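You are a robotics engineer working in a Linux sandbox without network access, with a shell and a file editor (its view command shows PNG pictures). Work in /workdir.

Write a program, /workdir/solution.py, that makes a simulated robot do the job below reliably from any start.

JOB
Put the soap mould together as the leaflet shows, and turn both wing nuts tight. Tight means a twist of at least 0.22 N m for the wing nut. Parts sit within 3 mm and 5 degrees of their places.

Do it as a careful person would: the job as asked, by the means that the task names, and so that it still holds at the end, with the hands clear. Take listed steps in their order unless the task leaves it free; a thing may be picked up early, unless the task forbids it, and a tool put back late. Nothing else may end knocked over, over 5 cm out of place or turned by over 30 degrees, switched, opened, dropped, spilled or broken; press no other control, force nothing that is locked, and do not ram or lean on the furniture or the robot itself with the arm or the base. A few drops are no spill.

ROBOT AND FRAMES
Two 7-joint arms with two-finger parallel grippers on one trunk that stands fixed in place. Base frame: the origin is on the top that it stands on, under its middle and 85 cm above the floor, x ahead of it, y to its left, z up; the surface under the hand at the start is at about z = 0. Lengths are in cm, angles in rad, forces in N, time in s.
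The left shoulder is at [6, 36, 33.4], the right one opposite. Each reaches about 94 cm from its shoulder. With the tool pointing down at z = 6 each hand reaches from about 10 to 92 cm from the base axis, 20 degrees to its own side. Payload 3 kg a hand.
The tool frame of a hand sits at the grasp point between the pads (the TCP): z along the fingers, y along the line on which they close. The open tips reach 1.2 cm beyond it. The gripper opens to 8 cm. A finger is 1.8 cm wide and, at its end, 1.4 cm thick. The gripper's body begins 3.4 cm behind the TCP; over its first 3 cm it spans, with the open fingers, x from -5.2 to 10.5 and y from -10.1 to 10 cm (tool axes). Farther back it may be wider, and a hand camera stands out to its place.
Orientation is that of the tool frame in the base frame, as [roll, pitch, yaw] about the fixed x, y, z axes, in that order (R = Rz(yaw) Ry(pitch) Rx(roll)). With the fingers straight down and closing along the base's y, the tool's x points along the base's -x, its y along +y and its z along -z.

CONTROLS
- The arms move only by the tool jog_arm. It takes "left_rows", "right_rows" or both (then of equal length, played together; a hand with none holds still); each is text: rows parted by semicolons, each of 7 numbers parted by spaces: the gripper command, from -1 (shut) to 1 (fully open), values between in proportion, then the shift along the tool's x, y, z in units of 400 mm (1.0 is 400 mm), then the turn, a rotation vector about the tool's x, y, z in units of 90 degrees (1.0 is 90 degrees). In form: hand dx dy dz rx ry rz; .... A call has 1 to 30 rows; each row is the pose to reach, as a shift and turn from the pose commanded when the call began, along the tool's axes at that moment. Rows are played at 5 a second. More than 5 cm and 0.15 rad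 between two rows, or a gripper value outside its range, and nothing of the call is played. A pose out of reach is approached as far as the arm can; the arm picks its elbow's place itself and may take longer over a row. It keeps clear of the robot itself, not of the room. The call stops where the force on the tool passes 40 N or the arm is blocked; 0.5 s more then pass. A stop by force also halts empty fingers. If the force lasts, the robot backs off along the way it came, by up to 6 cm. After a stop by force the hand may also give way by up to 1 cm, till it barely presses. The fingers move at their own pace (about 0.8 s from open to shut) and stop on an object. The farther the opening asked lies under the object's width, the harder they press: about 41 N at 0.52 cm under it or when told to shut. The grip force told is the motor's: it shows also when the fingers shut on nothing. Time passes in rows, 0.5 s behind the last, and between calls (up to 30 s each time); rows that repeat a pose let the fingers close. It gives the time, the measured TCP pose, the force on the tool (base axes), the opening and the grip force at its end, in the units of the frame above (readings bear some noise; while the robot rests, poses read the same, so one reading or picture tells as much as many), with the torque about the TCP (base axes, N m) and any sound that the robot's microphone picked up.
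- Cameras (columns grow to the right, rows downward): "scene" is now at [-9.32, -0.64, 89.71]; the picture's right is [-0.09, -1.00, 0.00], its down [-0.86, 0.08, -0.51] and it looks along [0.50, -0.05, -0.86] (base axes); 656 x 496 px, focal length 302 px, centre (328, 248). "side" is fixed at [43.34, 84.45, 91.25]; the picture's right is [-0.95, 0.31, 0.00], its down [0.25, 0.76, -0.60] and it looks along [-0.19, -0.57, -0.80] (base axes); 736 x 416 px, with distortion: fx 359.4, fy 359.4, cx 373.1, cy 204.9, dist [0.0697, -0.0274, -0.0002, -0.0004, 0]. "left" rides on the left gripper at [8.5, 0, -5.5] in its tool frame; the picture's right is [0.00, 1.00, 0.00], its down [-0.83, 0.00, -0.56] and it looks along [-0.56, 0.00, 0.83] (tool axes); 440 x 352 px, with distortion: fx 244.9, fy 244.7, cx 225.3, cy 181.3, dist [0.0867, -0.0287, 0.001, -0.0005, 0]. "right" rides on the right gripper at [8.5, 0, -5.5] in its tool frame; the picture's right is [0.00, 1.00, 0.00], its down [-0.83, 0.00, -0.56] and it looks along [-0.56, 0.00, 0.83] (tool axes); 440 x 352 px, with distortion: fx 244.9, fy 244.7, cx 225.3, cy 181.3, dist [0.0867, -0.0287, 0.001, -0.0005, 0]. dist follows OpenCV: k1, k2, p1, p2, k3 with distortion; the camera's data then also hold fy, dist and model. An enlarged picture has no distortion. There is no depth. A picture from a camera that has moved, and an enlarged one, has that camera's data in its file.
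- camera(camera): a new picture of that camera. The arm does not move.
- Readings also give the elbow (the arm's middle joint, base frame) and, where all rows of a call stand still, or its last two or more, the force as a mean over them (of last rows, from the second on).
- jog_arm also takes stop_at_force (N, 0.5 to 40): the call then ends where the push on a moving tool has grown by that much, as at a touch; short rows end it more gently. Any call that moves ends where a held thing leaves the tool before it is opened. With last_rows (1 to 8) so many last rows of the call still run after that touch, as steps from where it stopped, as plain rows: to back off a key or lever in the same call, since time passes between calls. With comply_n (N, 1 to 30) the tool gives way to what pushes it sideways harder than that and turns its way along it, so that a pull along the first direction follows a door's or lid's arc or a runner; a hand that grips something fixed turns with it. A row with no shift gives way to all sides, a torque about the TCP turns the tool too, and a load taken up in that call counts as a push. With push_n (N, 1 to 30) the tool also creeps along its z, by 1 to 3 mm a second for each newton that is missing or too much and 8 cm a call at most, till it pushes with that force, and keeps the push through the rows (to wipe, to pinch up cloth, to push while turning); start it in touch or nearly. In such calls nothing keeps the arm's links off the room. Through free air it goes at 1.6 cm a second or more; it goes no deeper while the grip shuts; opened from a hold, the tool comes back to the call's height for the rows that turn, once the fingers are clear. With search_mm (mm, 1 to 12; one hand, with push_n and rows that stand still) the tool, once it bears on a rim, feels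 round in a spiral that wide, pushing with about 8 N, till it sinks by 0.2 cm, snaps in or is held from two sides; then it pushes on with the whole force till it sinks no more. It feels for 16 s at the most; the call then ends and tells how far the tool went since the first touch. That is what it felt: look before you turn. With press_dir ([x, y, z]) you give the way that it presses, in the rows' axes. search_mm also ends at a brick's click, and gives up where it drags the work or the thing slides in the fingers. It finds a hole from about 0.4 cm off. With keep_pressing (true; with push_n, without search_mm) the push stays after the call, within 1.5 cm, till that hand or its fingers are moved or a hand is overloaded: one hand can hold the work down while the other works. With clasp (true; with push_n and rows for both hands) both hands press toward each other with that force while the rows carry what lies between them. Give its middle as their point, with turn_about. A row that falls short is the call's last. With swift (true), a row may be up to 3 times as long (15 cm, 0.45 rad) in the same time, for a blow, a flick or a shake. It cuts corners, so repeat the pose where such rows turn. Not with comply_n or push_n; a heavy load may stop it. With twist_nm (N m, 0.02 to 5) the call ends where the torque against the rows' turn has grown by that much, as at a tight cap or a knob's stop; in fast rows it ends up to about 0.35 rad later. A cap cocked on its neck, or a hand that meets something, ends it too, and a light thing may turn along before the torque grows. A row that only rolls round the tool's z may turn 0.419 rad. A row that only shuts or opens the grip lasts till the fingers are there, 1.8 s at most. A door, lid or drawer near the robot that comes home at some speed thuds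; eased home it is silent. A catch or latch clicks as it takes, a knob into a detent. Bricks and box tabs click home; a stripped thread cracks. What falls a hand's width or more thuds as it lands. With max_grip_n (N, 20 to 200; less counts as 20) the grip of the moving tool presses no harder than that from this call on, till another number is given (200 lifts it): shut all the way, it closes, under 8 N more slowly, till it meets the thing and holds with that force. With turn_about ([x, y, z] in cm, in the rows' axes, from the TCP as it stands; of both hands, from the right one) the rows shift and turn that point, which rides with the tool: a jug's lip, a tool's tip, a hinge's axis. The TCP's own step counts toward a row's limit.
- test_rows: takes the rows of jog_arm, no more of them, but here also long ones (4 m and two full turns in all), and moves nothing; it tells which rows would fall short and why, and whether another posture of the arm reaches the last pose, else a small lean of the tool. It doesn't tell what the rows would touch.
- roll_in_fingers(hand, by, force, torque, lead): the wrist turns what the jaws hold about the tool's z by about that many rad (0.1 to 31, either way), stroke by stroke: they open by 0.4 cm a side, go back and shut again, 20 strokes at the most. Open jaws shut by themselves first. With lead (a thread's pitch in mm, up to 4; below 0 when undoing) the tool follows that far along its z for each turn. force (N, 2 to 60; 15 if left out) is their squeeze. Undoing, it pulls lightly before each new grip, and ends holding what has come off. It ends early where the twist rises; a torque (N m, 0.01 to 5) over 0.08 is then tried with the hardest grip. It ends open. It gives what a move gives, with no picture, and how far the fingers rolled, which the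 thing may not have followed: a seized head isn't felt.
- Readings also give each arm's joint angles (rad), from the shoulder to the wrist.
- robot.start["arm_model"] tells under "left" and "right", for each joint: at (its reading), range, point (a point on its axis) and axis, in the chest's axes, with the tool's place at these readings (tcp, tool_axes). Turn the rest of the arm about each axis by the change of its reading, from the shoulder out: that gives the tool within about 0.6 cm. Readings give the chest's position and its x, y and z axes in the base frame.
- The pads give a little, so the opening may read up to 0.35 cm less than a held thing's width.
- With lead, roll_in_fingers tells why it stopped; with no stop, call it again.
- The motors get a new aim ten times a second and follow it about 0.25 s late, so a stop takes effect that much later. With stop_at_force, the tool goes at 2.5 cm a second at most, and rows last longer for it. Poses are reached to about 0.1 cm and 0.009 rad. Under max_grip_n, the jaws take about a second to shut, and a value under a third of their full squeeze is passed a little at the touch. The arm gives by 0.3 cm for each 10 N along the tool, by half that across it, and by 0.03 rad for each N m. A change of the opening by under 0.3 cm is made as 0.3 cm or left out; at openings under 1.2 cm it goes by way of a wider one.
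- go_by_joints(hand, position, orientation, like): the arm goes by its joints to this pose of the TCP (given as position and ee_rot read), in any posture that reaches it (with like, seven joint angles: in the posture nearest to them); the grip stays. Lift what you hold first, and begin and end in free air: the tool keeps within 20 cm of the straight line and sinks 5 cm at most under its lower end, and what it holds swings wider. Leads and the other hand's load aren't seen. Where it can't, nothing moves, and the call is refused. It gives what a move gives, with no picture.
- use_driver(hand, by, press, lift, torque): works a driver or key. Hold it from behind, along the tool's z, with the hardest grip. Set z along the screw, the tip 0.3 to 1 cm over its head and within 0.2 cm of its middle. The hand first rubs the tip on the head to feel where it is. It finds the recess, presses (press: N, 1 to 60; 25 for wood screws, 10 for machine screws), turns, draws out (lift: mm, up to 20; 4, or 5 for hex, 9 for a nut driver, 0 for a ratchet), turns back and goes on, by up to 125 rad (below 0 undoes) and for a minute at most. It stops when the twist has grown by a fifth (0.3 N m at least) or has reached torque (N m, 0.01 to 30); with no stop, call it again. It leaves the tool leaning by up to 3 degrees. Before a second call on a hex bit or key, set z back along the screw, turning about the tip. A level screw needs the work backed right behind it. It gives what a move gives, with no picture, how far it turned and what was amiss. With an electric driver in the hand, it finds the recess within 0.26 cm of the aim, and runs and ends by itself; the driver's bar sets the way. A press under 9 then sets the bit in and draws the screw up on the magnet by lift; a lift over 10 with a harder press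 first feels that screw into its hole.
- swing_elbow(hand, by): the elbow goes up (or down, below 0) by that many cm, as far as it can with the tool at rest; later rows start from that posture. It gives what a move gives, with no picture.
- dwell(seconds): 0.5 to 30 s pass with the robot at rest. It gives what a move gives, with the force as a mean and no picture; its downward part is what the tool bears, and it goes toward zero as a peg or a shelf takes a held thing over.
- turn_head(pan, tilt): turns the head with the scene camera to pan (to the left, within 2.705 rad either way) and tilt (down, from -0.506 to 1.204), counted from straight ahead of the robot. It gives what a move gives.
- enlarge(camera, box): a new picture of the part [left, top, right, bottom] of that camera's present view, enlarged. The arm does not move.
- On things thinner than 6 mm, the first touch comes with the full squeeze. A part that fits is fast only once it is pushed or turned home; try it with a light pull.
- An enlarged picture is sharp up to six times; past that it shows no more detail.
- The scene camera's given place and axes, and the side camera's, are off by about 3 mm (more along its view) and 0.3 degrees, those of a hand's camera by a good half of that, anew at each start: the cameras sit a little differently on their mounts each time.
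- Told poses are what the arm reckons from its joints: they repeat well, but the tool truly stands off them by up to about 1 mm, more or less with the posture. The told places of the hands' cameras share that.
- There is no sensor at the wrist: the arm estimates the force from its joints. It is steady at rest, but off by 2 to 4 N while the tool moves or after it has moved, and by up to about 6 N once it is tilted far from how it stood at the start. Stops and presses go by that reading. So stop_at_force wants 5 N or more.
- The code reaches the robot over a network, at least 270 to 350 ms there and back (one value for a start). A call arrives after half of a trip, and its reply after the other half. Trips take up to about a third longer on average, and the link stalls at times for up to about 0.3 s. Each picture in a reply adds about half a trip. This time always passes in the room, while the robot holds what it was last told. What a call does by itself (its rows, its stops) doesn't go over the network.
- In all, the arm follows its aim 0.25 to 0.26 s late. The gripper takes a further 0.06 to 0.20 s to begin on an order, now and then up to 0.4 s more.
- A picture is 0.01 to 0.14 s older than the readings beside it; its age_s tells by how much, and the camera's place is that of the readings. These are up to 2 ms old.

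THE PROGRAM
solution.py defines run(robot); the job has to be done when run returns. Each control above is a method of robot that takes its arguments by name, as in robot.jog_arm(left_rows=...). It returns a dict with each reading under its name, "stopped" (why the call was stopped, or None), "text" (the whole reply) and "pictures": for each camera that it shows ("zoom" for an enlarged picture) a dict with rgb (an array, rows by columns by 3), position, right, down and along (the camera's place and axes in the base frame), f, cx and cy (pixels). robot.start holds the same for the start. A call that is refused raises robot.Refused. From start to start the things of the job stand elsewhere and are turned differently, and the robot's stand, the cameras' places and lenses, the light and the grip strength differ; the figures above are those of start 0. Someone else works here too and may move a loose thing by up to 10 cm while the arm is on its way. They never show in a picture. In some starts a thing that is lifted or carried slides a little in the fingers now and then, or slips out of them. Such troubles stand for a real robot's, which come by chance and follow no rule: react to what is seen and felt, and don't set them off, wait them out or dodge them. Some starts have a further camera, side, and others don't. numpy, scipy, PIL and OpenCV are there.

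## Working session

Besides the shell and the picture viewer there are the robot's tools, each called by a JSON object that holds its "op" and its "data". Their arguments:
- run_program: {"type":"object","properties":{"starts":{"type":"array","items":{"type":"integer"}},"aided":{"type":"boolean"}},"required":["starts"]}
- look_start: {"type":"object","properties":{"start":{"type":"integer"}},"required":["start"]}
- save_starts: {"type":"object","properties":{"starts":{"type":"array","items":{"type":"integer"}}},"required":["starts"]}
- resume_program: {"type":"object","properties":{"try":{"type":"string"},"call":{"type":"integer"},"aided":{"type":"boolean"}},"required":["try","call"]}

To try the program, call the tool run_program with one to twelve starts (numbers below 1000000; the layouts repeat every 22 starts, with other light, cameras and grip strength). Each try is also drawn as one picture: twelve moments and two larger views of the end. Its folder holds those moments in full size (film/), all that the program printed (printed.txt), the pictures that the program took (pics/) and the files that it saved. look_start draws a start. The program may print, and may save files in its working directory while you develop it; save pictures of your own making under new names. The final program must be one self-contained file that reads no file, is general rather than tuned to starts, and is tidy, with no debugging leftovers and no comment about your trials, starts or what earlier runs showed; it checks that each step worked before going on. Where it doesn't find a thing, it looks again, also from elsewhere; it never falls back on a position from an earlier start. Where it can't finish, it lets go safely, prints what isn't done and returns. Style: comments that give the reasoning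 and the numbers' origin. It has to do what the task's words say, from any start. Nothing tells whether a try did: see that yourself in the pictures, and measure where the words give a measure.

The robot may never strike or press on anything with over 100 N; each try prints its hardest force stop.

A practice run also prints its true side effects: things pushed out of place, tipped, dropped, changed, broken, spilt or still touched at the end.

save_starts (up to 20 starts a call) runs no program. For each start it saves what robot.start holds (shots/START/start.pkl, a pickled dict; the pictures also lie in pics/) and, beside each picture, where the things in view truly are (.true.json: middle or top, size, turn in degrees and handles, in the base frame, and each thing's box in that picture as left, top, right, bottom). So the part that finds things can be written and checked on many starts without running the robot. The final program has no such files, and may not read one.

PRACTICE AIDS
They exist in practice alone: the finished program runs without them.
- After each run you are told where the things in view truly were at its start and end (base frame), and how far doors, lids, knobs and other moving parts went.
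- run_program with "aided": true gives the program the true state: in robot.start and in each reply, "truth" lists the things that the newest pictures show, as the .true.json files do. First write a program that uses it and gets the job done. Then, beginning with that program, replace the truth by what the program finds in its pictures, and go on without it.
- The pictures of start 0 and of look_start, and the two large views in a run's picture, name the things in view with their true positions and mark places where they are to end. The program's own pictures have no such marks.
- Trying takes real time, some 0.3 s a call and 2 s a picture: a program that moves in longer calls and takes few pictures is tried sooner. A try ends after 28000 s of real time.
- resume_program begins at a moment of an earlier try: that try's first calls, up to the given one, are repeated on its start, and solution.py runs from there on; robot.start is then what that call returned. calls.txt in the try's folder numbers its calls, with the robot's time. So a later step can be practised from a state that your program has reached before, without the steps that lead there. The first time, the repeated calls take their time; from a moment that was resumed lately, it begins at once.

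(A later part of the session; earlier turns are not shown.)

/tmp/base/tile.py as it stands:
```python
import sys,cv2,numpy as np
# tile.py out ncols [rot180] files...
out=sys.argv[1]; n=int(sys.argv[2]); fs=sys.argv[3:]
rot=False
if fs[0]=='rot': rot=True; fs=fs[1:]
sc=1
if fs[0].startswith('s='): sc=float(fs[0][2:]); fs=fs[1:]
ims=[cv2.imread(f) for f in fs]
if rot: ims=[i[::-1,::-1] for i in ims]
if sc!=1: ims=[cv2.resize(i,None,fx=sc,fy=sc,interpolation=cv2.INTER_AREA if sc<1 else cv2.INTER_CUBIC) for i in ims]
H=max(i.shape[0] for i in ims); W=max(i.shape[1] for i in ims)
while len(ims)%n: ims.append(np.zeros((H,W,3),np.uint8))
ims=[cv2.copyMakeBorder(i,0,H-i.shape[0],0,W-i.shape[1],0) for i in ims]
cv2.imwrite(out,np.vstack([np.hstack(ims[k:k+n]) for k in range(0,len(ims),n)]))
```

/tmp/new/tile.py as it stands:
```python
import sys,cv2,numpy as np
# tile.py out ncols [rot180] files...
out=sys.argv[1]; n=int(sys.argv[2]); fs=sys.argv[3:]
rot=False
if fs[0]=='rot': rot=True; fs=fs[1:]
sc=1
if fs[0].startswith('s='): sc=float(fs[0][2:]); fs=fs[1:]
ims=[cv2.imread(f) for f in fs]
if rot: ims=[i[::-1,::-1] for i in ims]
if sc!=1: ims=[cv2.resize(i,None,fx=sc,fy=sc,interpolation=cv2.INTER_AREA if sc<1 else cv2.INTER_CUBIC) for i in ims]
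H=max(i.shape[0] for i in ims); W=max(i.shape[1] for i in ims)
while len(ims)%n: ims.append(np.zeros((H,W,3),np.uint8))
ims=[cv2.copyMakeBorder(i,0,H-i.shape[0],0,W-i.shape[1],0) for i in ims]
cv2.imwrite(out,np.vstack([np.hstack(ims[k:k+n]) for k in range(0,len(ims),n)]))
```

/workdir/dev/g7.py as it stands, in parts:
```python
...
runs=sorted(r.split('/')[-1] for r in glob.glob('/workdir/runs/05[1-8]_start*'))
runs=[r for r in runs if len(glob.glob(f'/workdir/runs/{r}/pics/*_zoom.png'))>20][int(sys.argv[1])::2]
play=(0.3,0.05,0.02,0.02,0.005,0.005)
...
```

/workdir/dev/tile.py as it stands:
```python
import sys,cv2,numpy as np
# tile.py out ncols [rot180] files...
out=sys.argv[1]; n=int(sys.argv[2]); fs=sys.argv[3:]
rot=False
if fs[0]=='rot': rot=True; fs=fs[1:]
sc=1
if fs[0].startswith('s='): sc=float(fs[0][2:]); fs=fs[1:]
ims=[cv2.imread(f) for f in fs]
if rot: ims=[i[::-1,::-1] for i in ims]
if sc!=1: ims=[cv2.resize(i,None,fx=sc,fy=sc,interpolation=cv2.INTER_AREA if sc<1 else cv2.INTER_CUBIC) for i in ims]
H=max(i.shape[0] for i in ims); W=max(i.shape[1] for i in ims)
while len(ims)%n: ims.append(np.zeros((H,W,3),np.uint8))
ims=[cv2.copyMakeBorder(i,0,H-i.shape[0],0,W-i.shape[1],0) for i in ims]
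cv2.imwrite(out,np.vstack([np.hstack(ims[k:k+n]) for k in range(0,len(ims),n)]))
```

{"op": "run_program", "data": {"starts": [228,229,230,231]}}

```text
start 228: the program ran to its end; ended at 1570 s after 784 calls; force stops 0; side effects: none; picture: runs/064_start228/film.png
truly, at the start (base frame, cm): mould side middle [33.3, 28.8, 3.7], turned 0.0 degrees; mould side middle [33.3, 21.0, 3.7], turned 0.0 degrees; long divider middle [33.3, 24.9, 3.7], turned 0.0 degrees; mould end middle [35.3, -13.7, 3.4], turned 0.0 degrees; mould end middle [35.3, -17.0, 3.4], turned 0.0 degrees; cross divider middle [35.3, -19.9, 3.4], turned 0.0 degrees; cross divider middle [35.3, -22.6, 3.4], turned 0.0 degrees; cross divider middle [35.3, -25.3, 3.4], turned 0.0 degrees; clamp block middle [20.7, -16.9, 3.6], turned 175.0 degrees; clamp block middle [23.1, 5.2, 3.6], turned -90.0 degrees; wing nut middle [23.1, -3.0, 2.0], turned -90.0 degrees; wing nut middle [22.0, -25.0, 1.7], turned 78.0 degrees; shutter crank middle [70.1, -23.0, 38.4], turned to 0.0 degrees (shut 0.0, open 360.0); stain spray trigger middle [50.3, 20.3, 18.3], turned to -0.0 degrees (shut 0.0, open 18.0); sprayer pump handle middle [63.0, 7.0, 24.1], slid to 0.0 (shut 0.0, open 9.0); battery charger plug middle [75.7, -19.0, 14.0], turned -90.0 degrees
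truly, at the end (base frame, cm): mould side middle [30.8, 3.2, 4.6], turned 90.0 degrees; mould side middle [42.4, 3.2, 4.6], turned -90.0 degrees; long divider middle [36.6, 3.2, 4.6], turned 90.0 degrees; mould end middle [36.7, 12.0, 4.9], turned 0.0 degrees; mould end middle [36.6, -5.6, 4.9], turned 0.0 degrees; cross divider middle [36.6, 7.4, 4.9], turned 0.0 degrees; cross divider middle [36.6, 3.2, 4.9], turned 0.0 degrees; cross divider middle [36.6, -1.0, 4.9], turned 179.0 degrees; clamp block middle [36.9, 13.9, 5.4], turned 90.0 degrees; clamp block middle [36.7, -7.5, 5.4], turned -91.0 degrees; wing nut middle [36.6, -8.2, 9.1], turned 131.0 degrees; wing nut middle [36.8, 14.6, 9.1], turned 177.0 degrees; water pitcher middle [28.6, 79.0, 8.5], turned -125.0 degrees; detergent pump middle [64.0, 78.0, 22.9], slid to -0.0 (shut 0.0, open 1.3); softener pump middle [64.0, 64.0, 22.9], slid to -0.0 (shut 0.0, open 1.3); hand-crank washer lid middle [52.8, 105.0, 24.0], turned to -0.0 degrees (shut 0.0, open 100.0)
truly, parts that move: shutter crank turns from 0 (shut) to 360 (open) degrees: 0 at the start, 0 to 0 on the way, 0 at the end; stain spray trigger turns from 0 (shut) to 18 (open) degrees: -0 at the start, -0 to -0 on the way, -0 at the end; sprayer pump handle slides from 0 (shut) to 90 (open) mm: 0 at the start, 0 to 0 on the way, 0 at the end; sprayer trigger button slides from 0 (shut) to 4 (open) mm: -0 at the start, -0 to -0 on the way, -0 at the end; soap flaker crank turns from 0 (shut) to 360 (open) degrees: 0 at the start, 0 to 0 on the way, 0 at the end; grater drum turns from 0 (shut) to 360 (open) degrees: 0 at the start, 0 to 0 on the way, 0 at the end; flake drawer slides from 0 (shut) to 80 (open) mm: 0 at the start, 0 to 0 on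 the way, 0 at the end; softener pump slides from 0 (shut) to 13 (open) mm: -0 at the start, -0 to -0 on the way, -0 at the end
DROP long divider [0.29 1.83 8.49] r[ 0.   0.2 74.1]
DROP end [-3.43 -1.24  9.49] r[  0.1   0.1 -21.5]
DROP wing nut [2.54 2.1  9.53] r[ -0.2   0.1 -78.4]
The mould is together and both wing nuts are tight.
calls 784 t 1570.0 cpu 213 MB 378

start 229: the program ran to its end; ended at 1613 s after 795 calls; force stops 0; side effects: none; picture: runs/064_start229/film.png
truly, at the start (base frame, cm): mould side middle [33.3, 23.8, 3.7], turned 0.0 degrees; mould side middle [33.3, 16.0, 3.7], turned 0.0 degrees; long divider middle [33.3, 19.9, 3.7], turned 0.0 degrees; mould end middle [29.6, -18.6, 3.3], turned 179.0 degrees; mould end middle [35.3, -22.0, 3.4], turned 0.0 degrees; cross divider middle [35.3, -24.9, 3.4], turned 0.0 degrees; cross divider middle [35.3, -27.6, 3.4], turned 0.0 degrees; cross divider middle [35.3, -30.3, 3.4], turned 0.0 degrees; clamp block middle [23.1, 8.1, 3.6], turned -90.0 degrees; clamp block middle [23.1, 0.1, 3.6], turned -90.0 degrees; wing nut middle [19.3, -14.3, 1.0], turned 84.0 degrees; wing nut middle [21.5, -29.5, 1.7], turned -59.0 degrees; sprayer pump handle middle [63.0, 2.0, 24.1], slid to 0.0 (shut 0.0, open 9.0); stain spray trigger middle [50.3, 15.3, 18.3], turned to -0.0 degrees (shut 0.0, open 18.0); sprayer trigger button middle [63.0, -3.8, 21.0], slid to -0.0 (shut 0.0, open 0.4); shutter crank middle [70.1, -28.0, 38.4], turned to 0.0 degrees (shut 0.0, open 360.0)
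truly, at the end (base frame, cm): mould side middle [31.0, -1.8, 4.6], turned 90.0 degrees; mould side middle [42.6, -1.9, 4.6], turned -91.0 degrees; long divider middle [36.8, -1.9, 4.6], turned 89.0 degrees; mould end middle [36.9, 6.9, 4.9], turned -1.0 degrees; mould end middle [36.6, -10.6, 4.9], turned -1.0 degrees; cross divider middle [36.9, 2.4, 4.9], turned 180.0 degrees; cross divider middle [36.8, -1.9, 4.9], turned -1.0 degrees; cross divider middle [36.7, -6.1, 4.9], turned 180.0 degrees; clamp block middle [36.8, 9.0, 5.4], turned 89.0 degrees; clamp block middle [36.6, -12.5, 5.4], turned -91.0 degrees; wing nut middle [36.6, -13.2, 9.1], turned 170.0 degrees; wing nut middle [36.8, 9.6, 9.1], turned -87.0 degrees; water pitcher middle [28.6, 74.0, 8.5], turned -125.0 degrees; hand-crank washer lid middle [52.8, 100.0, 24.0], turned to -0.0 degrees (shut 0.0, open 100.0); detergent pump middle [64.0, 73.0, 22.9], slid to -0.0 (shut 0.0, open 1.3); softener pump middle [64.0, 59.0, 22.9], slid to -0.0 (shut 0.0, open 1.3)
truly, parts that move: sprayer pump handle slides from 0 (shut) to 90 (open) mm: 0 at the start, 0 to 0 on the way, 0 at the end; stain spray trigger turns from 0 (shut) to 18 (open) degrees: -0 at the start, -0 to -0 on the way, -0 at the end; sprayer trigger button slides from 0 (shut) to 4 (open) mm: -0 at the start, -0 to -0 on the way, -0 at the end; shutter crank turns from 0 (shut) to 360 (open) degrees: 0 at the start, 0 to 0 on the way, 0 at the end; soap flaker crank turns from 0 (shut) to 360 (open) degrees: 0 at the start, 0 to 0 on the way, 0 at the end; grater drum turns from 0 (shut) to 360 (open) degrees: 0 at the start, 0 to 0 on the way, 0 at the end; flake drawer slides from 0 (shut) to 80 (open) mm: 0 at the start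, 0 to 0 on the way, 0 at the end; softener pump slides from 0 (shut) to 13 (open) mm: -0 at the start, -0 to -0 on the way, -0 at the end
DROP long divider [ 2.53 -0.93  9.5 ] r[  0.1  -0.1 106. ]
DROP end [-1.72 -1.61  9.49] r[-0.1 -0.  14.6]
DROP wing nut [2.52 2.07 9.51] r[   0.1   -0.1 -125.6]
The mould is together and both wing nuts are tight.
calls 794 t 1612.8 cpu 191 MB 335

start 230: the program ran to its end; ended at 1375 s after 662 calls; force stops 5, the hardest at 52 N; side effects: none; picture: runs/064_start230/film.png
truly, at the start (base frame, cm): mould side middle [33.3, 23.8, 3.7], turned 0.0 degrees; mould side middle [33.3, 16.0, 3.7], turned 0.0 degrees; long divider middle [33.3, 19.9, 3.7], turned 0.0 degrees; mould end middle [35.3, -18.7, 3.4], turned 0.0 degrees; mould end middle [35.3, -22.0, 3.4], turned 0.0 degrees; cross divider middle [35.3, -24.9, 3.4], turned 0.0 degrees; cross divider middle [35.3, -27.6, 3.4], turned 0.0 degrees; cross divider middle [35.3, -30.3, 3.4], turned 0.0 degrees; clamp block middle [23.1, 8.2, 3.6], turned -90.0 degrees; clamp block middle [19.8, -24.4, 3.6], turned 43.0 degrees; wing nut middle [23.1, -8.0, 2.0], turned -90.0 degrees; wing nut middle [20.4, -15.2, 1.7], turned 28.0 degrees; sprayer pump handle middle [63.0, 2.0, 24.1], slid to 0.0 (shut 0.0, open 9.0); sprayer trigger button middle [63.0, -3.8, 21.0], slid to -0.0 (shut 0.0, open 0.4); stain spray trigger middle [50.3, 15.3, 18.3], turned to -0.0 degrees (shut 0.0, open 18.0); grater drum middle [38.0, -43.0, 13.5], turned to 0.0 degrees (shut 0.0, open 360.0)
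truly, at the end (base frame, cm): mould side middle [31.0, -1.6, 4.6], turned 90.0 degrees; mould side middle [42.6, -1.7, 4.6], turned -90.0 degrees; long divider middle [36.8, -1.7, 4.6], turned 90.0 degrees; mould end middle [36.7, 7.2, 4.9], turned -180.0 degrees; mould end middle [36.8, -10.5, 4.9], turned 0.0 degrees; cross divider middle [36.8, -1.7, 4.9], turned 0.0 degrees; cross divider middle [40.4, -1.5, 7.0], turned 89.0 degrees; cross divider middle [34.7, 2.6, 7.8], turned 0.0 degrees; clamp block middle [23.1, 8.2, 3.6], turned -90.0 degrees; clamp block middle [19.8, -24.4, 3.6], turned 43.0 degrees; wing nut middle [23.1, -8.0, 2.0], turned -90.0 degrees; wing nut middle [20.3, -15.1, 1.7], turned 27.0 degrees; water pitcher middle [28.6, 74.0, 8.5], turned -125.0 degrees; hand-crank washer lid middle [52.8, 100.0, 24.0], turned to -0.0 degrees (shut 0.0, open 100.0); detergent pump middle [64.0, 73.0, 22.9], slid to -0.0 (shut 0.0, open 1.3); softener pump middle [64.0, 59.0, 22.9], slid to -0.0 (shut 0.0, open 1.3)
truly, parts that move: sprayer pump handle slides from 0 (shut) to 90 (open) mm: 0 at the start, 0 to 0 on the way, 0 at the end; sprayer trigger button slides from 0 (shut) to 4 (open) mm: -0 at the start, -0 to -0 on the way, -0 at the end; stain spray trigger turns from 0 (shut) to 18 (open) degrees: -0 at the start, -0 to -0 on the way, -0 at the end; grater drum turns from 0 (shut) to 360 (open) degrees: 0 at the start, 0 to 0 on the way, 0 at the end; soap flaker crank turns from 0 (shut) to 360 (open) degrees: 0 at the start, 0 to 0 on the way, 0 at the end; flake drawer slides from 0 (shut) to 80 (open) mm: 0 at the start, 0 to 0 on the way, 0 at the end; softener pump slides from 0 (shut) to 13 (open) mm: -0 at the start, -0 to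 -0 on the way, -0 at the end; hand-crank washer lid turns from 0 (shut) to 100 (open) degrees: -0 at the start, -0 to -0 on the way, -0 at the end
DROP long divider [-1.4   2.67  9.46] r[ -0.1  -0.  108.8]
DROP cross divider [ 2.95 -0.56  9.5 ] r[ 0.  -0.1 83.5]
Not done: the cross divider is not in. Steps left: cross divider, clamp block, clamp block, wing nut, wing nut.
calls 662 t 1374.5 cpu 206 MB 297

start 231: the program ran to its end; ended at 1432 s after 695 calls; force stops 0; side effects: none; picture: runs/064_start231/film.png
truly, at the start (base frame, cm): mould side middle [33.3, 28.8, 3.7], turned 0.0 degrees; mould side middle [33.3, 21.0, 3.7], turned 0.0 degrees; long divider middle [33.3, 24.9, 3.7], turned 0.0 degrees; mould end middle [35.3, -13.7, 3.4], turned 0.0 degrees; mould end middle [35.3, -17.0, 3.4], turned 0.0 degrees; cross divider middle [35.3, -19.9, 3.4], turned 0.0 degrees; cross divider middle [35.3, -22.6, 3.4], turned 0.0 degrees; cross divider middle [35.3, -25.3, 3.4], turned 0.0 degrees; clamp block middle [23.1, 13.1, 3.6], turned -90.0 degrees; clamp block middle [23.1, 5.1, 3.6], turned -90.0 degrees; wing nut middle [23.5, -11.1, 1.7], turned -111.0 degrees; wing nut middle [21.9, -17.3, 1.7], turned 77.0 degrees; stain spray trigger middle [50.3, 20.3, 18.3], turned to -0.0 degrees (shut 0.0, open 18.0); charger lid middle [65.0, -12.0, 7.2], turned to -0.0 degrees (shut 0.0, open 100.0); battery charger plug middle [75.7, -19.0, 14.0], turned -90.0 degrees; sprayer trigger button middle [63.0, 1.2, 21.0], slid to -0.0 (shut 0.0, open 0.4)
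truly, at the end (base frame, cm): mould side middle [30.9, 3.2, 4.6], turned 90.0 degrees; mould side middle [42.5, 3.1, 4.6], turned -90.0 degrees; long divider middle [36.7, 3.2, 4.6], turned 90.0 degrees; mould end middle [36.7, 12.0, 4.9], turned 180.0 degrees; mould end middle [36.6, -5.6, 4.9], turned 0.0 degrees; cross divider middle [36.7, 3.2, 4.9], turned 0.0 degrees; cross divider middle [36.7, 7.4, 4.9], turned 0.0 degrees; cross divider middle [36.7, -1.1, 4.9], turned 0.0 degrees; clamp block middle [36.7, 14.0, 5.4], turned 90.0 degrees; clamp block middle [36.6, -7.6, 5.4], turned -90.0 degrees; wing nut middle [36.7, 14.6, 9.1], turned -143.0 degrees; wing nut middle [36.6, -8.2, 9.1], turned -47.0 degrees; water pitcher middle [28.6, 79.0, 8.5], turned -125.0 degrees; detergent pump middle [64.1, 78.0, 22.9], slid to -0.0 (shut 0.0, open 1.3); softener pump middle [64.0, 64.0, 22.9], slid to -0.0 (shut 0.0, open 1.3); hand-crank washer lid middle [52.8, 105.0, 24.0], turned to -0.0 degrees (shut 0.0, open 100.0)
truly, parts that move: stain spray trigger turns from 0 (shut) to 18 (open) degrees: -0 at the start, -0 to -0 on the way, -0 at the end; charger lid turns from 0 (shut) to 100 (open) degrees: -0 at the start, -0 to -0 on the way, -0 at the end; sprayer trigger button slides from 0 (shut) to 4 (open) mm: -0 at the start, -0 to -0 on the way, -0 at the end; sprayer pump handle slides from 0 (shut) to 90 (open) mm: 0 at the start, 0 to 0 on the way, 0 at the end; grater drum turns from 0 (shut) to 360 (open) degrees: 0 at the start, 0 to 0 on the way, 0 at the end; soap flaker crank turns from 0 (shut) to 360 (open) degrees: 0 at the start, 0 to 0 on the way, 0 at the end; softener pump slides from 0 (shut) to 13 (open) mm: -0 at the start, -0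 to -0 on the way, -0 at the end; detergent pump slides from 0 (shut) to 13 (open) mm: -0 at the start, -0 to -0 on the way, -0 at the end
DROP long divider [ 0.44 -2.47 11.48] r[ 0.  -0.2 83.9]
DROP end [-3.01 -1.83  9.5 ] r[  -0.    -0.  -109.4]
DROP wing nut [ 2.45 -2.11  9.5 ] r[  0.1  -0.1 -50.1]
The mould is together and both wing nuts are tight.
calls 695 t 1432.1 cpu 209 MB 297
```

```bash
cd /workdir && P="DROP|SETBACK|take |set_down|recognise ->|Error|REFUSED|File|passed its limit|drag " W=170 dev/lg 064_start230 300 | head -120
```

```text
 305 574.5 recognise -> 0.36 [-1.39 2.83 6.45] r[ 30.9 -18.5 163.1] 2.6s
 309 583.5 recognise -> 0.34 [-8.18 4.92 1.38] r[-1.4 -1.3 89.7] 2.5s
 313 596.6 recognise -> 0.16 [-11.07 9.15 5.35] r[ 24.5 18.1 -77.6] 2.5s
 322 614.0 recognise -> 0.19 [ -1.26 -13.44 3.3 ] r[ 5.9 -5.1 179.5] 2.5s
 331 629.1 recognise -> 0.21 [-9.22 3.9 4.02] r[ 38.8 -22.8 -108.8] 2.2s
 335 638.9 recognise -> 0.36 [-0.61 4.63 6.66] r[-3.8 -2.8 -4.9] 2.5s
 339 647.1 recognise -> 0.21 [-9.68 2.05 2.39] r[ 26. -2.2 -91.2] 2.2s
 348 661.1 recognise -> 0.28 [ 2.01 -0.76 6.91] r[ 43.8 20.7 -79.1] 2.5s
 352 670.4 recognise -> 0.38 [-0.56 3.98 9.2 ] r[ 25.5 -22.9 164.6] 2.5s
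 357 680.8 recognise -> 0.16 [0.09 5.07 6.3 ] r[ 90.2 -5.4 179.8] 2.5s
 357 680.8 recover SETBACK no cross divider is to be seen
 361 689.5 recognise -> 0.20 [ 2.55 -5.02 6.63] r[-180. 17.1 71.8] 2.6s
 370 708.9 recognise -> 0.51 [-2.73 1.64 3.8 ] r[ 25.4 -8.7 170.7] 2.5s
 370 708.9 take right cross divider c4.7 at[7.55 0. 4.05] w0.40 tilt -10->0 from [-2.73 1.64 3.8 ] r[ 25.4 -8.7 170.7] to [ 0. -4.25 2.7 ] r[0. 0. 0.]
 376 723.4 recover SETBACK the cross divider is no longer where it was
 381 731.1 recognise -> 0.36 [-1.71 6.13 5.96] r[ 157.6 -10.4 -171.9] 2.5s
 385 741.7 recognise -> 0.20 [ 1.5 -6.88 1.7 ] r[11.2 35.4 87.6] 2.6s
 396 765.8 recognise -> 0.82 [-1.17 4.28 5.73] r[ 2.4 10.1 179.5] 2.6s
 396 765.8 take left cross divider c1.6 at[-3.3 0. 4.05] w0.40 tilt -5->-15 from [-1.17 4.28 5.73] r[ 2.4 10.1 179.5] to [ 0. -4.25 2.7 ] r[ 0. 0. 180.]
 420 817.5 . jog l [40.38 -6.33 12.45] F [ 1. -2.5 7.9] M [ 0.24 -0.04 -0.07] w 0.32 {'stop_at_force': 8} stopped in row 3 (left hand): the force on the tool passed its l
 428 842.5 . jog l [40.4 -6.33 12.44] F [ 0.8 -2.6 6.9] M [-0.01 0.09 -0.05] w 0.32 {'stop_at_force': 8} stopped in row 3 (left hand): the force on the tool passed its li
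 430 860.9 recover SETBACK the cross divider stops 57 mm over its seat
 441 885.7 recognise -> 0.80 [-1.81 4.27 5.62] r[ 1.4 9.6 180. ] 2.8s
 441 885.7 take right cross divider c2.0 at[-3.3 0. 4.05] w0.40 tilt -5->-15 from [-1.81 4.27 5.62] r[ 1.4 9.6 180. ] to [ 0. -4.25 2.7 ] r[ 0. 0. 180.]
 460 918.3 . jog r [40.61 -5.87 12.49] F [ 0.2 -1.6 7.1] M [-0.14 0.12 0.14] w 0.35 {'stop_at_force': 8} stopped in row 3 (right hand): the force on the tool passed its l
 468 943.2 . jog r [40.49 -5.92 12.49] F [ 1.1 -2.3 7.6] M [0.09 0.11 0.12] w 0.35 {'stop_at_force': 8} stopped in row 2 (right hand): the force on the tool passed its li
 476 967.8 . jog r [40.4 -5.9 12.46] F [ 1.1 -1.8 7.8] M [0.07 0.02 0.18] w 0.35 {'stop_at_force': 8} stopped in row 2 (right hand): the force on the tool passed its limi
 478 986.0 recover SETBACK the cross divider stops 57 mm over its seat
 488 1002.5 recognise -> 0.44 [-2.29 5.43 4.49] r[5.6 1.1 6. ] 2.7s
 492 1012.9 recognise -> 0.00 [ 3.84 -5.98 1.36] r[ 77.7 13.8 -90.7] 2.7s
 503 1034.9 recognise -> 0.54 [-2.37 3.91 8.96] r[-148.2 5.9 177.5] 2.8s
 503 1034.9 take right cross divider c3.3 at[7.55 0. 0.35] w0.40 tilt -7->89 from [-2.37 3.91 8.96] r[-148.2 5.9 177.5] to [ 1.6 -0.56 30.66] r[106.1 -85.6 163.9]
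 510 1052.0 recover SETBACK the cross divider is no longer where it was
 515 1060.2 recognise -> 0.45 [-3. 6.74 3.63] r[20.2 5.7 5.6] 2.8s
 519 1071.0 recognise -> 0.22 [ 3.73 -5.67 5.35] r[-179.3 -4.8 -94.7] 2.7s
 531 1094.7 recognise -> 0.41 [-2.91 5.25 8.64] r[-147.2 2.8 7.9] 2.7s
 535 1102.0 recognise -> 0.19 [-8.43 -0.01 2.76] r[ 47. -34.1 -121.2] 2.4s
 539 1112.5 recognise -> 0.24 [-8.24 5.67 3.57] r[ 9. -14.9 -91.5] 2.7s
 553 1136.6 recognise -> 0.18 [-8.23 1.9 2.63] r[ 29.9 -12.4 -101.1] 2.5s
 557 1145.1 recognise -> 0.00 [-4.66 5.54 0.81] r[ 50.3 6. -98.9] 2.8s
 566 1161.1 recognise -> 0.36 [2.2 2.15 7.45] r[ 29.7 20. -76.9] 2.9s
 570 1170.6 recognise -> 0.46 [1.83 2.75 6.59] r[ 22.4 9.5 179.8] 2.8s
 574 1178.4 recognise -> 0.29 [ 3.03 -11.8 10.75] r[133.6 -37.2 123.1] 2.8s
 574 1178.4 recover SETBACK no cross divider is to be seen
 578 1189.3 recognise -> 0.00 [ 4.2 -6.93 1.32] r[ 59.8 0.2 -88.5] 2.8s
 587 1206.9 recognise -> 0.58 [-1.81 3.55 8.41] r[147.6 -11.1 0.8] 2.8s
 587 1206.9 take right cross divider c3.4 at[7.55 0. 0.35] w0.40 tilt 13->89 from [-1.81 3.55 8.41] r[147.6 -11.1 0.8] to [ 1.6 -0.56 30.66] r[106.1 -85.6 163.9]
 594 1223.0 recover SETBACK the cross divider is no longer where it was
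 599 1231.7 recognise -> 0.47 [3.2 0.35 7.81] r[-159.7 5.4 88. ] 3.2s
 603 1242.3 recognise -> 0.24 [ 4.53 -6.14 2.49] r[ 66. -0.1 -90.3] 3.2s
 614 1265.8 recognise -> 0.52 [-1.6 2.44 6.41] r[ 31.4 27. -169.9] 2.8s
 614 1265.8 take right cross divider c2.6 at[-3.3 0. 4.05] w0.40 tilt 16->-15 from [-1.6 2.44 6.41] r[ 31.4 27. -169.9] to [ 0. -4.25 2.7 ] r[ 0. 0. 180.]
 620 1281.0 recover SETBACK the cross divider is no longer where it was
 624 1287.7 recognise -> 0.27 [-6.18 1.57 12.38] r[139.7 25.9 169.5] 2.8s
 628 1298.1 recognise -> 0.21 [ 3.73 -5.71 5.34] r[-179.5 -7.9 -95.3] 2.6s
 639 1321.5 recognise -> 0.56 [-1.92 2.14 5.58] r[ 27.4 10.8 -179.5] 2.8s
 639 1321.5 take right cross divider c4.5 at[-7.55 0. 4.05] w0.40 tilt -12->0 from [-1.92 2.14 5.58] r[ 27.4 10.8 -179.5] to [ 0. -4.25 2.7 ] r[ 0. 0. 180.]
 645 1336.7 recover SETBACK the cross divider is no longer where it was
 649 1343.3 recognise -> 0.48 [-2.37 6.48 4.11] r[18.6 1.3 3.6] 2.9s
 649 1343.3 take left cross divider c5.1 at[-7.55 0. 4.35] w0.40 tilt 1->0 from [-2.37 6.48 4.11] r[18.6 1.3 3.6] to [ 0. -4.25 2.7 ] r[0. 0. 0.]
 655 1358.5 recover SETBACK the cross divider is no longer where it was
 660 1366.5 recognise -> 0.62 [-1.89 3.63 5.22] r[ 6.1 6.9 177.9] 2.8s
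```

```bash
cd /workdir && for s in 228 229 231; do echo == $s; P="DROP|SETBACK|set_down|hand_over|Error|REFUSED|File|passed its limit|drag |plan_aside [a-z]" W=110 dev/lg 064_start$s; done
```

```text
== 228
 94 173.6 DROP long divider [0.29 1.83 8.49] r[ 0. 0.2 74.1]
 95 175.2 recover SETBACK the long divider is not in the fingers
 155 279.0 DROP end [-3.43 -1.24 9.49] r[ 0.1 0.1 -21.5]
 156 280.6 recover SETBACK the end is not in the fingers
 358 647.3 DROP nut [2.54 2.1 9.53] r[ -0.2 0.1 -78.4]
 359 648.8 recover SETBACK the nut is not in the fingers
 385 719.7 set_down [-13.52 -21. 1.31] r[30. -0. 89.9]
 392 732.9 recover SETBACK the nut is not in the fingers
 505 951.9 plan_aside nut
 505 951.9 plan_aside cross divider
 513 993.7 set_down [ -1.44 -23.11 1.2 ] r[0. 0. 0.]
 528 1019.7 plan_aside nut
 536 1046.5 recover SETBACK the nut is not in the fingers
 577 1118.1 plan_aside nut
 577 1118.1 plan_aside cross divider
 585 1158.8 set_down [ -1.44 -23.11 1.2 ] r[ 0. 0. 180.]
 601 1191.2 plan_aside nut
 601 1191.2 plan_aside cross divider
 609 1221.5 set_down [ -1.44 -25.81 1.2 ] r[ 0. 0. 180.]
 625 1253.7 plan_aside nut
 633 1281.9 set_down [-20. -15. 0.04] r[ 1.8 0.9 -46.1]
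== 229
 100 194.3 DROP long divider [ 2.53 -0.93 9.5 ] r[ 0.1 -0.1 106. ]
 101 195.9 recover SETBACK the long divider is not in the fingers
 142 276.1 DROP end [-1.72 -1.61 9.49] r[-0.1 -0. 14.6]
 143 277.6 recover SETBACK the end is not in the fingers
 322 620.8 set_down [-12.1 -15.52 1.69] r[ 90. 16. -120.1]
 343 671.4 set_down [-12.65 -21. 1.17] r[ 19.3 5.4 -105.2]
 365 712.5 DROP nut [2.52 2.07 9.51] r[ 0.1 -0.1 -125.6]
 366 714.0 recover SETBACK the nut is not in the fingers
 452 880.5 set_down [-14.04 -21. 1.69] r[90. 16. 89.9]
 472 929.5 set_down [-12.74 -20.55 1.29] r[ 29. 7.9 -44. ]
 473 931.0 REFUSED go_by_joints it found no way there; nothing moved
 581 1149.5 plan_aside nut
 581 1149.5 plan_aside cross divider
 590 1193.7 set_down [ -1.44 -23.11 1.2 ] r[0. 0. 0.]
 605 1222.1 plan_aside nut
 605 1222.1 plan_aside cross divider
 613 1249.0 set_down [ -1.44 -25.81 1.2 ] r[ 0. 0. 180.]
 629 1279.9 plan_aside nut
 637 1313.2 set_down [-20. -9. 0.01] r[ 1.2 -0.6 -106.1]
== 231
 95 170.4 DROP long divider [ 0.44 -2.47 11.48] r[ 0. -0.2 83.9]
 96 171.9 recover SETBACK the long divider is not in the fingers
 137 246.3 DROP end [-3.01 -1.83 9.5 ] r[ -0. -0. -109.4]
 138 247.8 recover SETBACK the end is not in the fingers
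 319 597.0 set_down [-12.65 -21. 1.19] r[ 19.3 -5.4 -75.3]
 341 637.5 DROP nut [ 2.45 -2.11 9.5 ] r[ 0.1 -0.1 -50.1]
 342 639.0 recover SETBACK the nut is not in the fingers
 356 676.2 set_down [-12.48 -21. 1.32] r[ 29. 7.9 -104.3]
 468 895.7 plan_aside nut
 468 895.7 plan_aside cross divider
 472 927.4 recover SETBACK the cross divider is no longer where it was
 477 935.7 plan_aside nut
 477 935.7 plan_aside cross divider
 480 969.6 recover SETBACK the cross divider is no longer where it was
 485 976.9 plan_aside nut
 485 976.9 plan_aside cross divider
 493 1021.3 set_down [ -1.44 -23.11 1.2 ] r[ 0. 0. 180.]
 509 1053.8 plan_aside nut
 509 1053.8 plan_aside cross divider
 517 1081.6 set_down [ -1.44 -25.81 1.2 ] r[ 0. 0. 180.]
 534 1112.3 plan_aside nut
 542 1140.7 set_down [-20. -15. 0.04] r[ 1.3 1.2 -74.4]
```

```bash
cd /workdir && P="DROP|SETBACK|take |put_back|lower|set_down|recognise |sightings ->|Error|REFUSED|File|passed its limit|drag " W=200 dev/lg 064_start230 195 305; ls runs/064_start230/pics | grep png | tr '\n' ' ' | sed 's/_zoom.png//g' | cut -c1-700
```

```text
 197 345.0 lower -> -0.02 0.0s
 200 348.2 take left cross divider c4.4 at[-7.55 0. 4.35] w0.40 tilt 0->0 from [ -1.48 -25.76 1.19] r[0. 0. 0.] to [-0. 4.25 2.7 ] r[0. 0. 0.]
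 212 373.5 DROP cross divider [ 2.95 -0.56 9.5 ] r[ 0. -0.1 83.5]
 213 374.9 recover SETBACK the cross divider is not in the fingers
 218 385.4 recognise cross divider [39.83 -2.31 9.19]
 218 385.4 recognise -> 0.32 [ 2.97 -0.62 5.67] r[ 23.2 -24.3 90.5] 2.4s
 222 394.7 recognise cross divider [36.81 2.5 4.87]
 222 394.7 recognise -> 0.23 [4.13 2.87 6.66] r[165.5 -17. 84. ] 2.3s
 227 400.5 sightings -> [([28.1, 22.0, 0.9], 0.24), ([27.4, 6.6, -0.2], 0.24), ([27.8, 28.4, -0.1], 0.22), ([28.0, -3.2, 0.7], 0.21), ([28.0, 2.3, 0.8], 0.2)] 2.1s
 232 406.8 sightings -> [([39.5, -16.3, 0.1], 0.27), ([27.8, -3.4, 2.7], 0.26), ([37.6, -13.5, 11.2], 0.25), ([33.4, -23.0, 0.8], 0.25), ([27.4, 1.4, -0.0], 0.23)] 1.8s
 237 413.1 sightings -> [([39.3, 12.5, 0.9], 0.24), ([27.4, 2.1, 0.8], 0.22), ([27.3, -2.0, -0.1], 0.22), ([38.0, 37.1, 0.4], 0.21), ([28.1, 15.2, -0.2], 0.2)] 2.0s
 242 419.4 sightings -> [([39.5, 1.0, 6.9], 0.42), ([39.8, -6.8, 6.9], 0.42), ([39.1, 6.2, 7.1], 0.41), ([40.0, -9.8, 6.9], 0.33), ([39.3, -2.6, 11.3], 0.32)] 1.8s
 246 429.2 recognise cross divider [39.39 0.94 9.05]
 246 429.2 recognise -> 0.21 [3.06 0.05 7.98] r[ 24. 14.4 -108. ] 2.4s
 250 436.0 recognise cross divider [39.76 -6.68 9.14]
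 250 436.0 recognise -> 0.21 [ 3.9 -1.72 5.78] r[ 25.3 -7.5 -121.4] 2.3s
 254 442.6 recognise cross divider [39.21 6.34 9.29]
 254 442.6 recognise -> 0.19 [ 2.76 8.07 13.43] r[-137.2 17.7 -85.4] 2.3s
 254 442.6 take left cross divider c5.2 at[-7.55 0. 4.35] w0.40 tilt 0->0 from [ -1.48 -28.47 1.19] r[0. 0. 0.] to [-0. 4.25 2.7 ] r[0. 0. 0.]
 271 474.7 lower -> 1.88 0.0s
 279 490.6 lower -> 1.98 0.0s
 287 517.4 lower -> 1.81 0.0s
 296 556.9 recognise cross divider [36.8 -6. 4.88]
 296 556.9 recognise -> 0.19 [ 2.82 -7.28 4.59] r[-177.5 -0.5 -97.6] 2.4s
 301 563.4 sightings -> [([35.1, 2.5, 6.8], 0.63), ([29.9, 2.4, 6.9], 0.37), ([27.5, 5.6, 2.5], 0.36), ([27.7, -3.2, -0.1], 0.33), ([28.0, -0.7, 0.6], 0.29)] 2.2s
 305 574.5 recognise cross divider [35.2 2.52 9.04]
 305 574.5 recognise -> 0.36 [-1.39 2.83 6.45] r[ 30.9 -18.5 163.1] 2.6s
000_left.png 000_right.png 000_scene.png 000_side.png 006 007 008 009 012 014 017 020 022 025 027 030 032 035 037 045 048 050 054 066 068 071 078 082 093 095 097 105 108 121 124 127 135 138 140 148 156 167 169 173 182 184 186 191 196 204 207 209 214 217 226 228 230 236 240 253 256 258 260 262 263 264 265 268 269 270 271 273 274 275 276 278 279 280 281 283 286 288 290 292 294 297 306 308 310 317 319 326 328 336 338 340 342 343 344 345 347 350 352 354 356 358 360 361 362 364 366 368 370 371 372 373 375 377 379 382 384 386 388 389 390 391 393 395 397 399 402 405 407 409 411 412 413 414 416 418 425 428 430 432 434 439 440 441 442 444 446 449 456 458 460 467 469 475 477 491 493 499 507 509 511 51
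```

```bash
cd /workdir/runs/064_start230/pics && ../../../dev/py ../../../dev/tile.py /tmp/a.png 4 s=0.8 253_zoom.png 256_zoom.png 258_zoom.png 260_zoom.png 283_zoom.png 286_zoom.png 288_zoom.png 290_zoom.png 310_zoom.png 328_zoom.png 350_zoom.png 352_zoom.png
```

```text
(no output)
```

View /tmp/a.png

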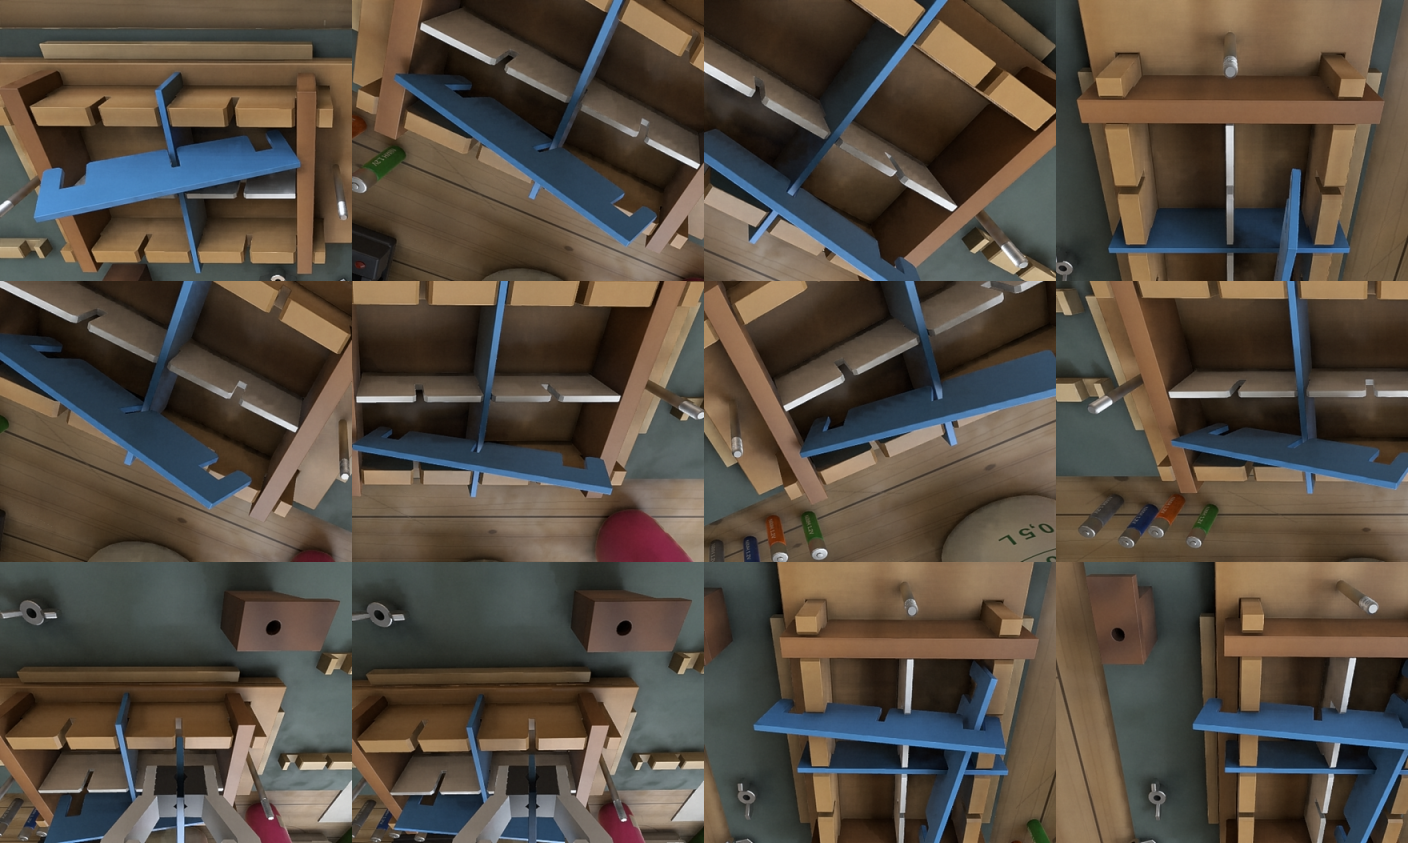

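```bash
cd /workdir && awk '$1>=262 && $1<=294' runs/064_start230/log.txt | sed 's/  */ /g' | cut -c1-230 | grep -v "fit_pose -> MOULD"
```

```text
 262 461.8 . jog l [ 27.79 -30.29 14.5 ] F [ 1.5 0.5 -2.8] M [ 0.03 0.18 -0.08] w 0.32 
 262 461.8 put_in [-0. 4.25 2.7 ] r[0. 0. 0.]
 263 464.8 . go_ l [29.27 2.49 17.46] F [ 0.4 -3.5 -2.5] M [ 0.38 -0.12 -0.05] w 0.32 
 264 466.2 . go_ l [29.26 2.44 13.48] F [ 1.2 -0.6 -0.1] M [ 0.12 -0.03 -0.06] w 0.32 
 265 466.2 fit_pose -> cross divider 0.79 [-0.01 4.28 9.13] r[-0.3 -0.1 -0.4] moved [ 0. 0.11 -0. -0.17 -0.01 -0.35] 0.0s
 265 466.2 fit_pose -> cross divider 0.84 [0.13 4.27 9.12] r[-0.3 0.5 -0.5] moved [ 0.14 0.1 -0.01 -0.19 0.58 -0.48] 0.0s
 265 466.2 fit_pose -> cross divider 0.77 [0.02 4.28 9.01] r[-0.2 2.2 -0.4] moved [ 0.03 0.1 -0.13 -0.12 2.31 -0.33] 0.0s
 265 466.2 look_at_hold -> [ 0.11 0.1 -0.05 -0.19 0.61 -0.48] 0.0s
 266 467.9 . jog l [29.05 2.28 12.87] F [2. 0.3 1.6] M [ 0.04 -0.04 0.01] w 0.32 
 267 467.9 fit_pose -> cross divider 0.83 [-0.01 4.2 8.62] r[-0.1 -0.6 0.3] moved [ 0.02 -0.01 -0. -0.11 -0.32 0.22] 0.0s
 267 467.9 fit_pose -> cross divider 0.82 [0.05 4.2 8.61] r[-0.1 -0.8 0.3] moved [ 0.07 -0.01 -0.01 -0.11 -0.53 0.22] 0.0s
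 267 467.9 fit_pose -> cross divider 0.82 [-0.52 4.2 8.35] r[-0.1 5.6 0.4] moved [-0.5 -0.01 -0.26 -0.18 5.84 0.28] 0.0s
 267 467.9 look_at_hold -> [ 0.13 0.08 -0.05 -0.3 0.29 -0.26] 0.0s
 268 470.1 . jog l [29.08 2.35 12.36] F [1.1 0.1 1.8] M [-0.11 -0.34 0.06] w 0.32 
 269 470.1 fit_pose -> cross divider 0.70 [-0.03 4.25 8. ] r[-0. -0.1 0.1] moved [-0. 0.02 -0.01 -0.1 -0.2 0.21] 0.0s
 269 470.1 fit_pose -> cross divider 0.71 [0.33 4.24 8.16] r[ 0. -2.3 -0. ] moved [ 0.36 0.01 0.15 -0.06 -2.31 0.07] 0.0s
 269 470.1 fit_pose -> cross divider 0.71 [0.33 4.24 8.22] r[ 0. -2.6 -0. ] moved [ 0.36 0.01 0.2 -0.06 -2.6 0.07] 0.0s
 269 470.1 look_at_hold -> [ 0.13 0.1 -0.06 -0.4 0.09 -0.05] 0.0s
 270 471.9 . jog l [29.02 2.36 11.77] F [ 0.2 -1.5 1.9] M [ 0.02 -0.38 0.03] w 0.32 
 271 474.7 . jog l [29.11 2.31 8.97] F [ 0.1 -0.3 -0.1] M [ 0.04 -0.32 0.1 ] w 0.35 {'stop_at_force': 8} stopped in row 10 (left hand): TOUCH; the 
 271 474.7 lower -> 1.88 0.0s
 272 480.9 . jog l [29.26 2.54 9. ] F [ 0.8 -0.6 0. ] M [-0.01 -0.05 -0.04] w 0.35 {'push_n': 10, 'search_mm': 3, 'press_dir': [-0.0, -0.01, 1.0]} stopped in row 2 (left hand): it sank and bears again, or is held from two sides; t
 273 482.8 . jog l [29.18 2.57 12.46] F [ 1. -1.2 -3.1] M [ 0.15 0.06 -0.11] w 0.35 
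 274 484.0 . jog l [29.1 2.37 12.95] F [ 1.2 -1.1 -2.8] M [ 0.04 -0.04 -0.05] w 0.35 
 275 484.0 fit_pose -> cross divider 0.62 [-0.04 4.29 8.57] r[-0.1 0.7 0.1] moved [-0. 0.01 0.02 0.02 0.52 -0.07] 0.0s
 275 484.0 fit_pose -> cross divider 0.62 [0.12 4.27 8.59] r[-0.1 -0.7 0. ] moved [ 0.16 -0. 0.04 0.01 -0.91 -0.18] 0.0s
 275 484.0 fit_pose -> cross divider 0.60 [0.34 4.28 8.66] r[-0.1 -3.2 0.1] moved [ 0.38 0. 0.11 0.03 -3.4 -0.11] 0.0s
 275 484.0 look_at_hold -> [ 0.13 0.11 -0.04 -0.38 0.61 -0.12] 0.0s
 276 485.9 . jog l [29.02 2.38 12.17] F [ 0.8 -0.1 0. ] M [ 0.06 -0.09 0.12] w 0.35 
 277 485.9 fit_pose -> cross divider 0.65 [-0.05 4.25 7.91] r[-0. -0.1 -0.1] moved [-0. -0. 0. 0.05 0.04 0.04] 0.0s
 277 485.9 fit_pose -> cross divider 0.62 [-0.05 4.26 7.9 ] r[-0. -0.1 -0. ] moved [ 0. 0.01 -0.01 0.04 0.11 0.12] 0.0s
 277 485.9 fit_pose -> cross divider 0.69 [-0.27 4.25 7.73] r[-0. -0.4 -0.1] moved [-0.23 -0. -0.18 0.02 -0.2 0.04] 0.0s
 277 485.9 look_at_hold -> [ 0.12 0.11 -0.04 -0.33 0.65 -0.09] 0.0s
 278 487.9 . jog l [29.14 2.5 11.62] F [ 0.9 -2.7 0.7] M [0.24 0.07 0.09] w 0.35 
 279 490.6 . jog l [29.12 2.37 8.92] F [ 0.2 -0.4 0.3] M [ 0.18 -0.09 0.01] w 0.35 {'stop_at_force': 8} stopped in row 9 (left hand): TOUCH; the c 
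 279 490.6 lower -> 1.98 0.0s
 280 507.8 . jog l [28.95 2.43 8.86] F [-1. -4.9 7.2] M [ 0.16 -0.06 -0.1 ] w 0.35 {'push_n': 10, 'search_mm': 3, 'press_dir': [0.01, -0.0, 1.0]} 
 281 509.6 . jog l [28.92 2.6 11.98] F [ 0. -2. -0.5] M [ 0.18 -0.13 -0.2 ] w 0.35 
 282 510.8 . jog l [29.06 2.53 12.59] F [ 0.8 -1.7 -2.9] M [ 0.19 0.04 -0.28] w 0.35 
 283 510.8 fit_pose -> cross divider 0.51 [-0.05 4.5 8.25] r[0.3 0.3 0.6] moved [ 0.01 -0.01 -0. -0.04 -0.14 0.13] 0.0s
 283 510.8 fit_pose -> cross divider 0.53 [0.12 4.5 8.27] r[ 0.3 -0.4 0.6] moved [ 0.18 -0.01 0.02 -0.02 -0.88 0.1 ] 0.0s
 283 510.8 fit_pose -> cross divider 0.52 [0.18 4.5 8.15] r[0.3 0. 0.6] moved [ 0.24 -0.01 -0.09 -0.02 -0.44 0.09] 0.0s
 283 510.8 look_at_hold -> [ 0.13 0.1 -0.04 -0.37 0.52 0.04] 0.0s
 284 512.7 . jog l [29.03 2.43 12.17] F [ 1.7 -0.3 -1.2] M [ 0.06 0.23 -0.13] w 0.35 
 285 512.7 fit_pose -> cross divider 0.66 [-0.05 4.28 7.89] r[ 0.2 0. -0.5] moved [-0. 0.03 0. 0.05 0.14 -0.15] 0.0s
 285 512.7 fit_pose -> cross divider 0.72 [0.38 4.26 8.06] r[ 0.2 -2.3 -0.6] moved [ 0.42 0.01 0.17 0.04 -2.14 -0.22] 0.0s
 285 512.7 fit_pose -> cross divider 0.66 [-0.66 4.28 7.55] r[ 0.1 4. -0.6] moved [-0.62 0.02 -0.34 0.02 4.12 -0.21] 0.0s
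 285 512.7 look_at_hold -> [ 0.56 0.11 0.12 -0.33 -1.62 -0.17] 0.0s
 286 514.7 . jog l [28.78 2.53 11.72] F [ 1. -0.5 -0.4] M [ 0.04 0.05 -0.07] w 0.35 
 287 517.4 . jog l [28.79 2.44 8.91] F [ 1.5 -1.2 0. ] M [ 0.2 0.11 -0.06] w 0.35 {'stop_at_force': 8} stopped in row 10 (left hand): TOUCH; the 
 287 517.4 lower -> 1.81 0.0s
 288 532.7 . jog l [27.88 2.37 7.72] F [-0.6 -1.6 1. ] M [ 0.28 -0.02 0.08] w 0.35 {'push_n': 10, 'search_mm': 3, 'press_dir': [-0.02, 0.0, 1.0]} stopped in row 2 (left hand): it sank and bears again, or is held from two sides; th
 289 545.6 . jog l [27.12 2.35 6.71] F [ 0.6 -1.9 -1.1] M [0.25 0.08 0.01] w 0.35 {'push_n': 10, 'search_mm': 3, 'press_dir': [-0.0, -0.01, 1.0]} stopped in row 2 (left hand): it sank and bears again, or is held from two sides; th
 290 547.0 . jog l [27.12 2.35 6.71] F [ 1.2 -1.7 -1.3] M [0.27 0.06 0.03] w 1.25 
 291 548.6 . jog l [27.11 2.37 11.74] F [ 1.6 -0.9 -0.8] M [0.04 0.05 0.01] w 1.25 
 291 548.6 check_seat 
 292 548.6 fit_pose -> cross divider 0.60 [0.22 4.38 2.64] r[ 1. -1.3 0.1] moved [ 0.04 0.04 0.03 1.09 -1.14 -0.03] 0.0s
 292 548.6 check_seat -> ok 0.2s
 292 548.6 fit_next STATE cross divider [ 0. -4.25 2.7 ]
 293 551.5 . go_ l [ 39.12 -14.26 19.01] F [-1. -1.4 0.1] M [ 0.05 -0.14 0.06] w 1.25 
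```

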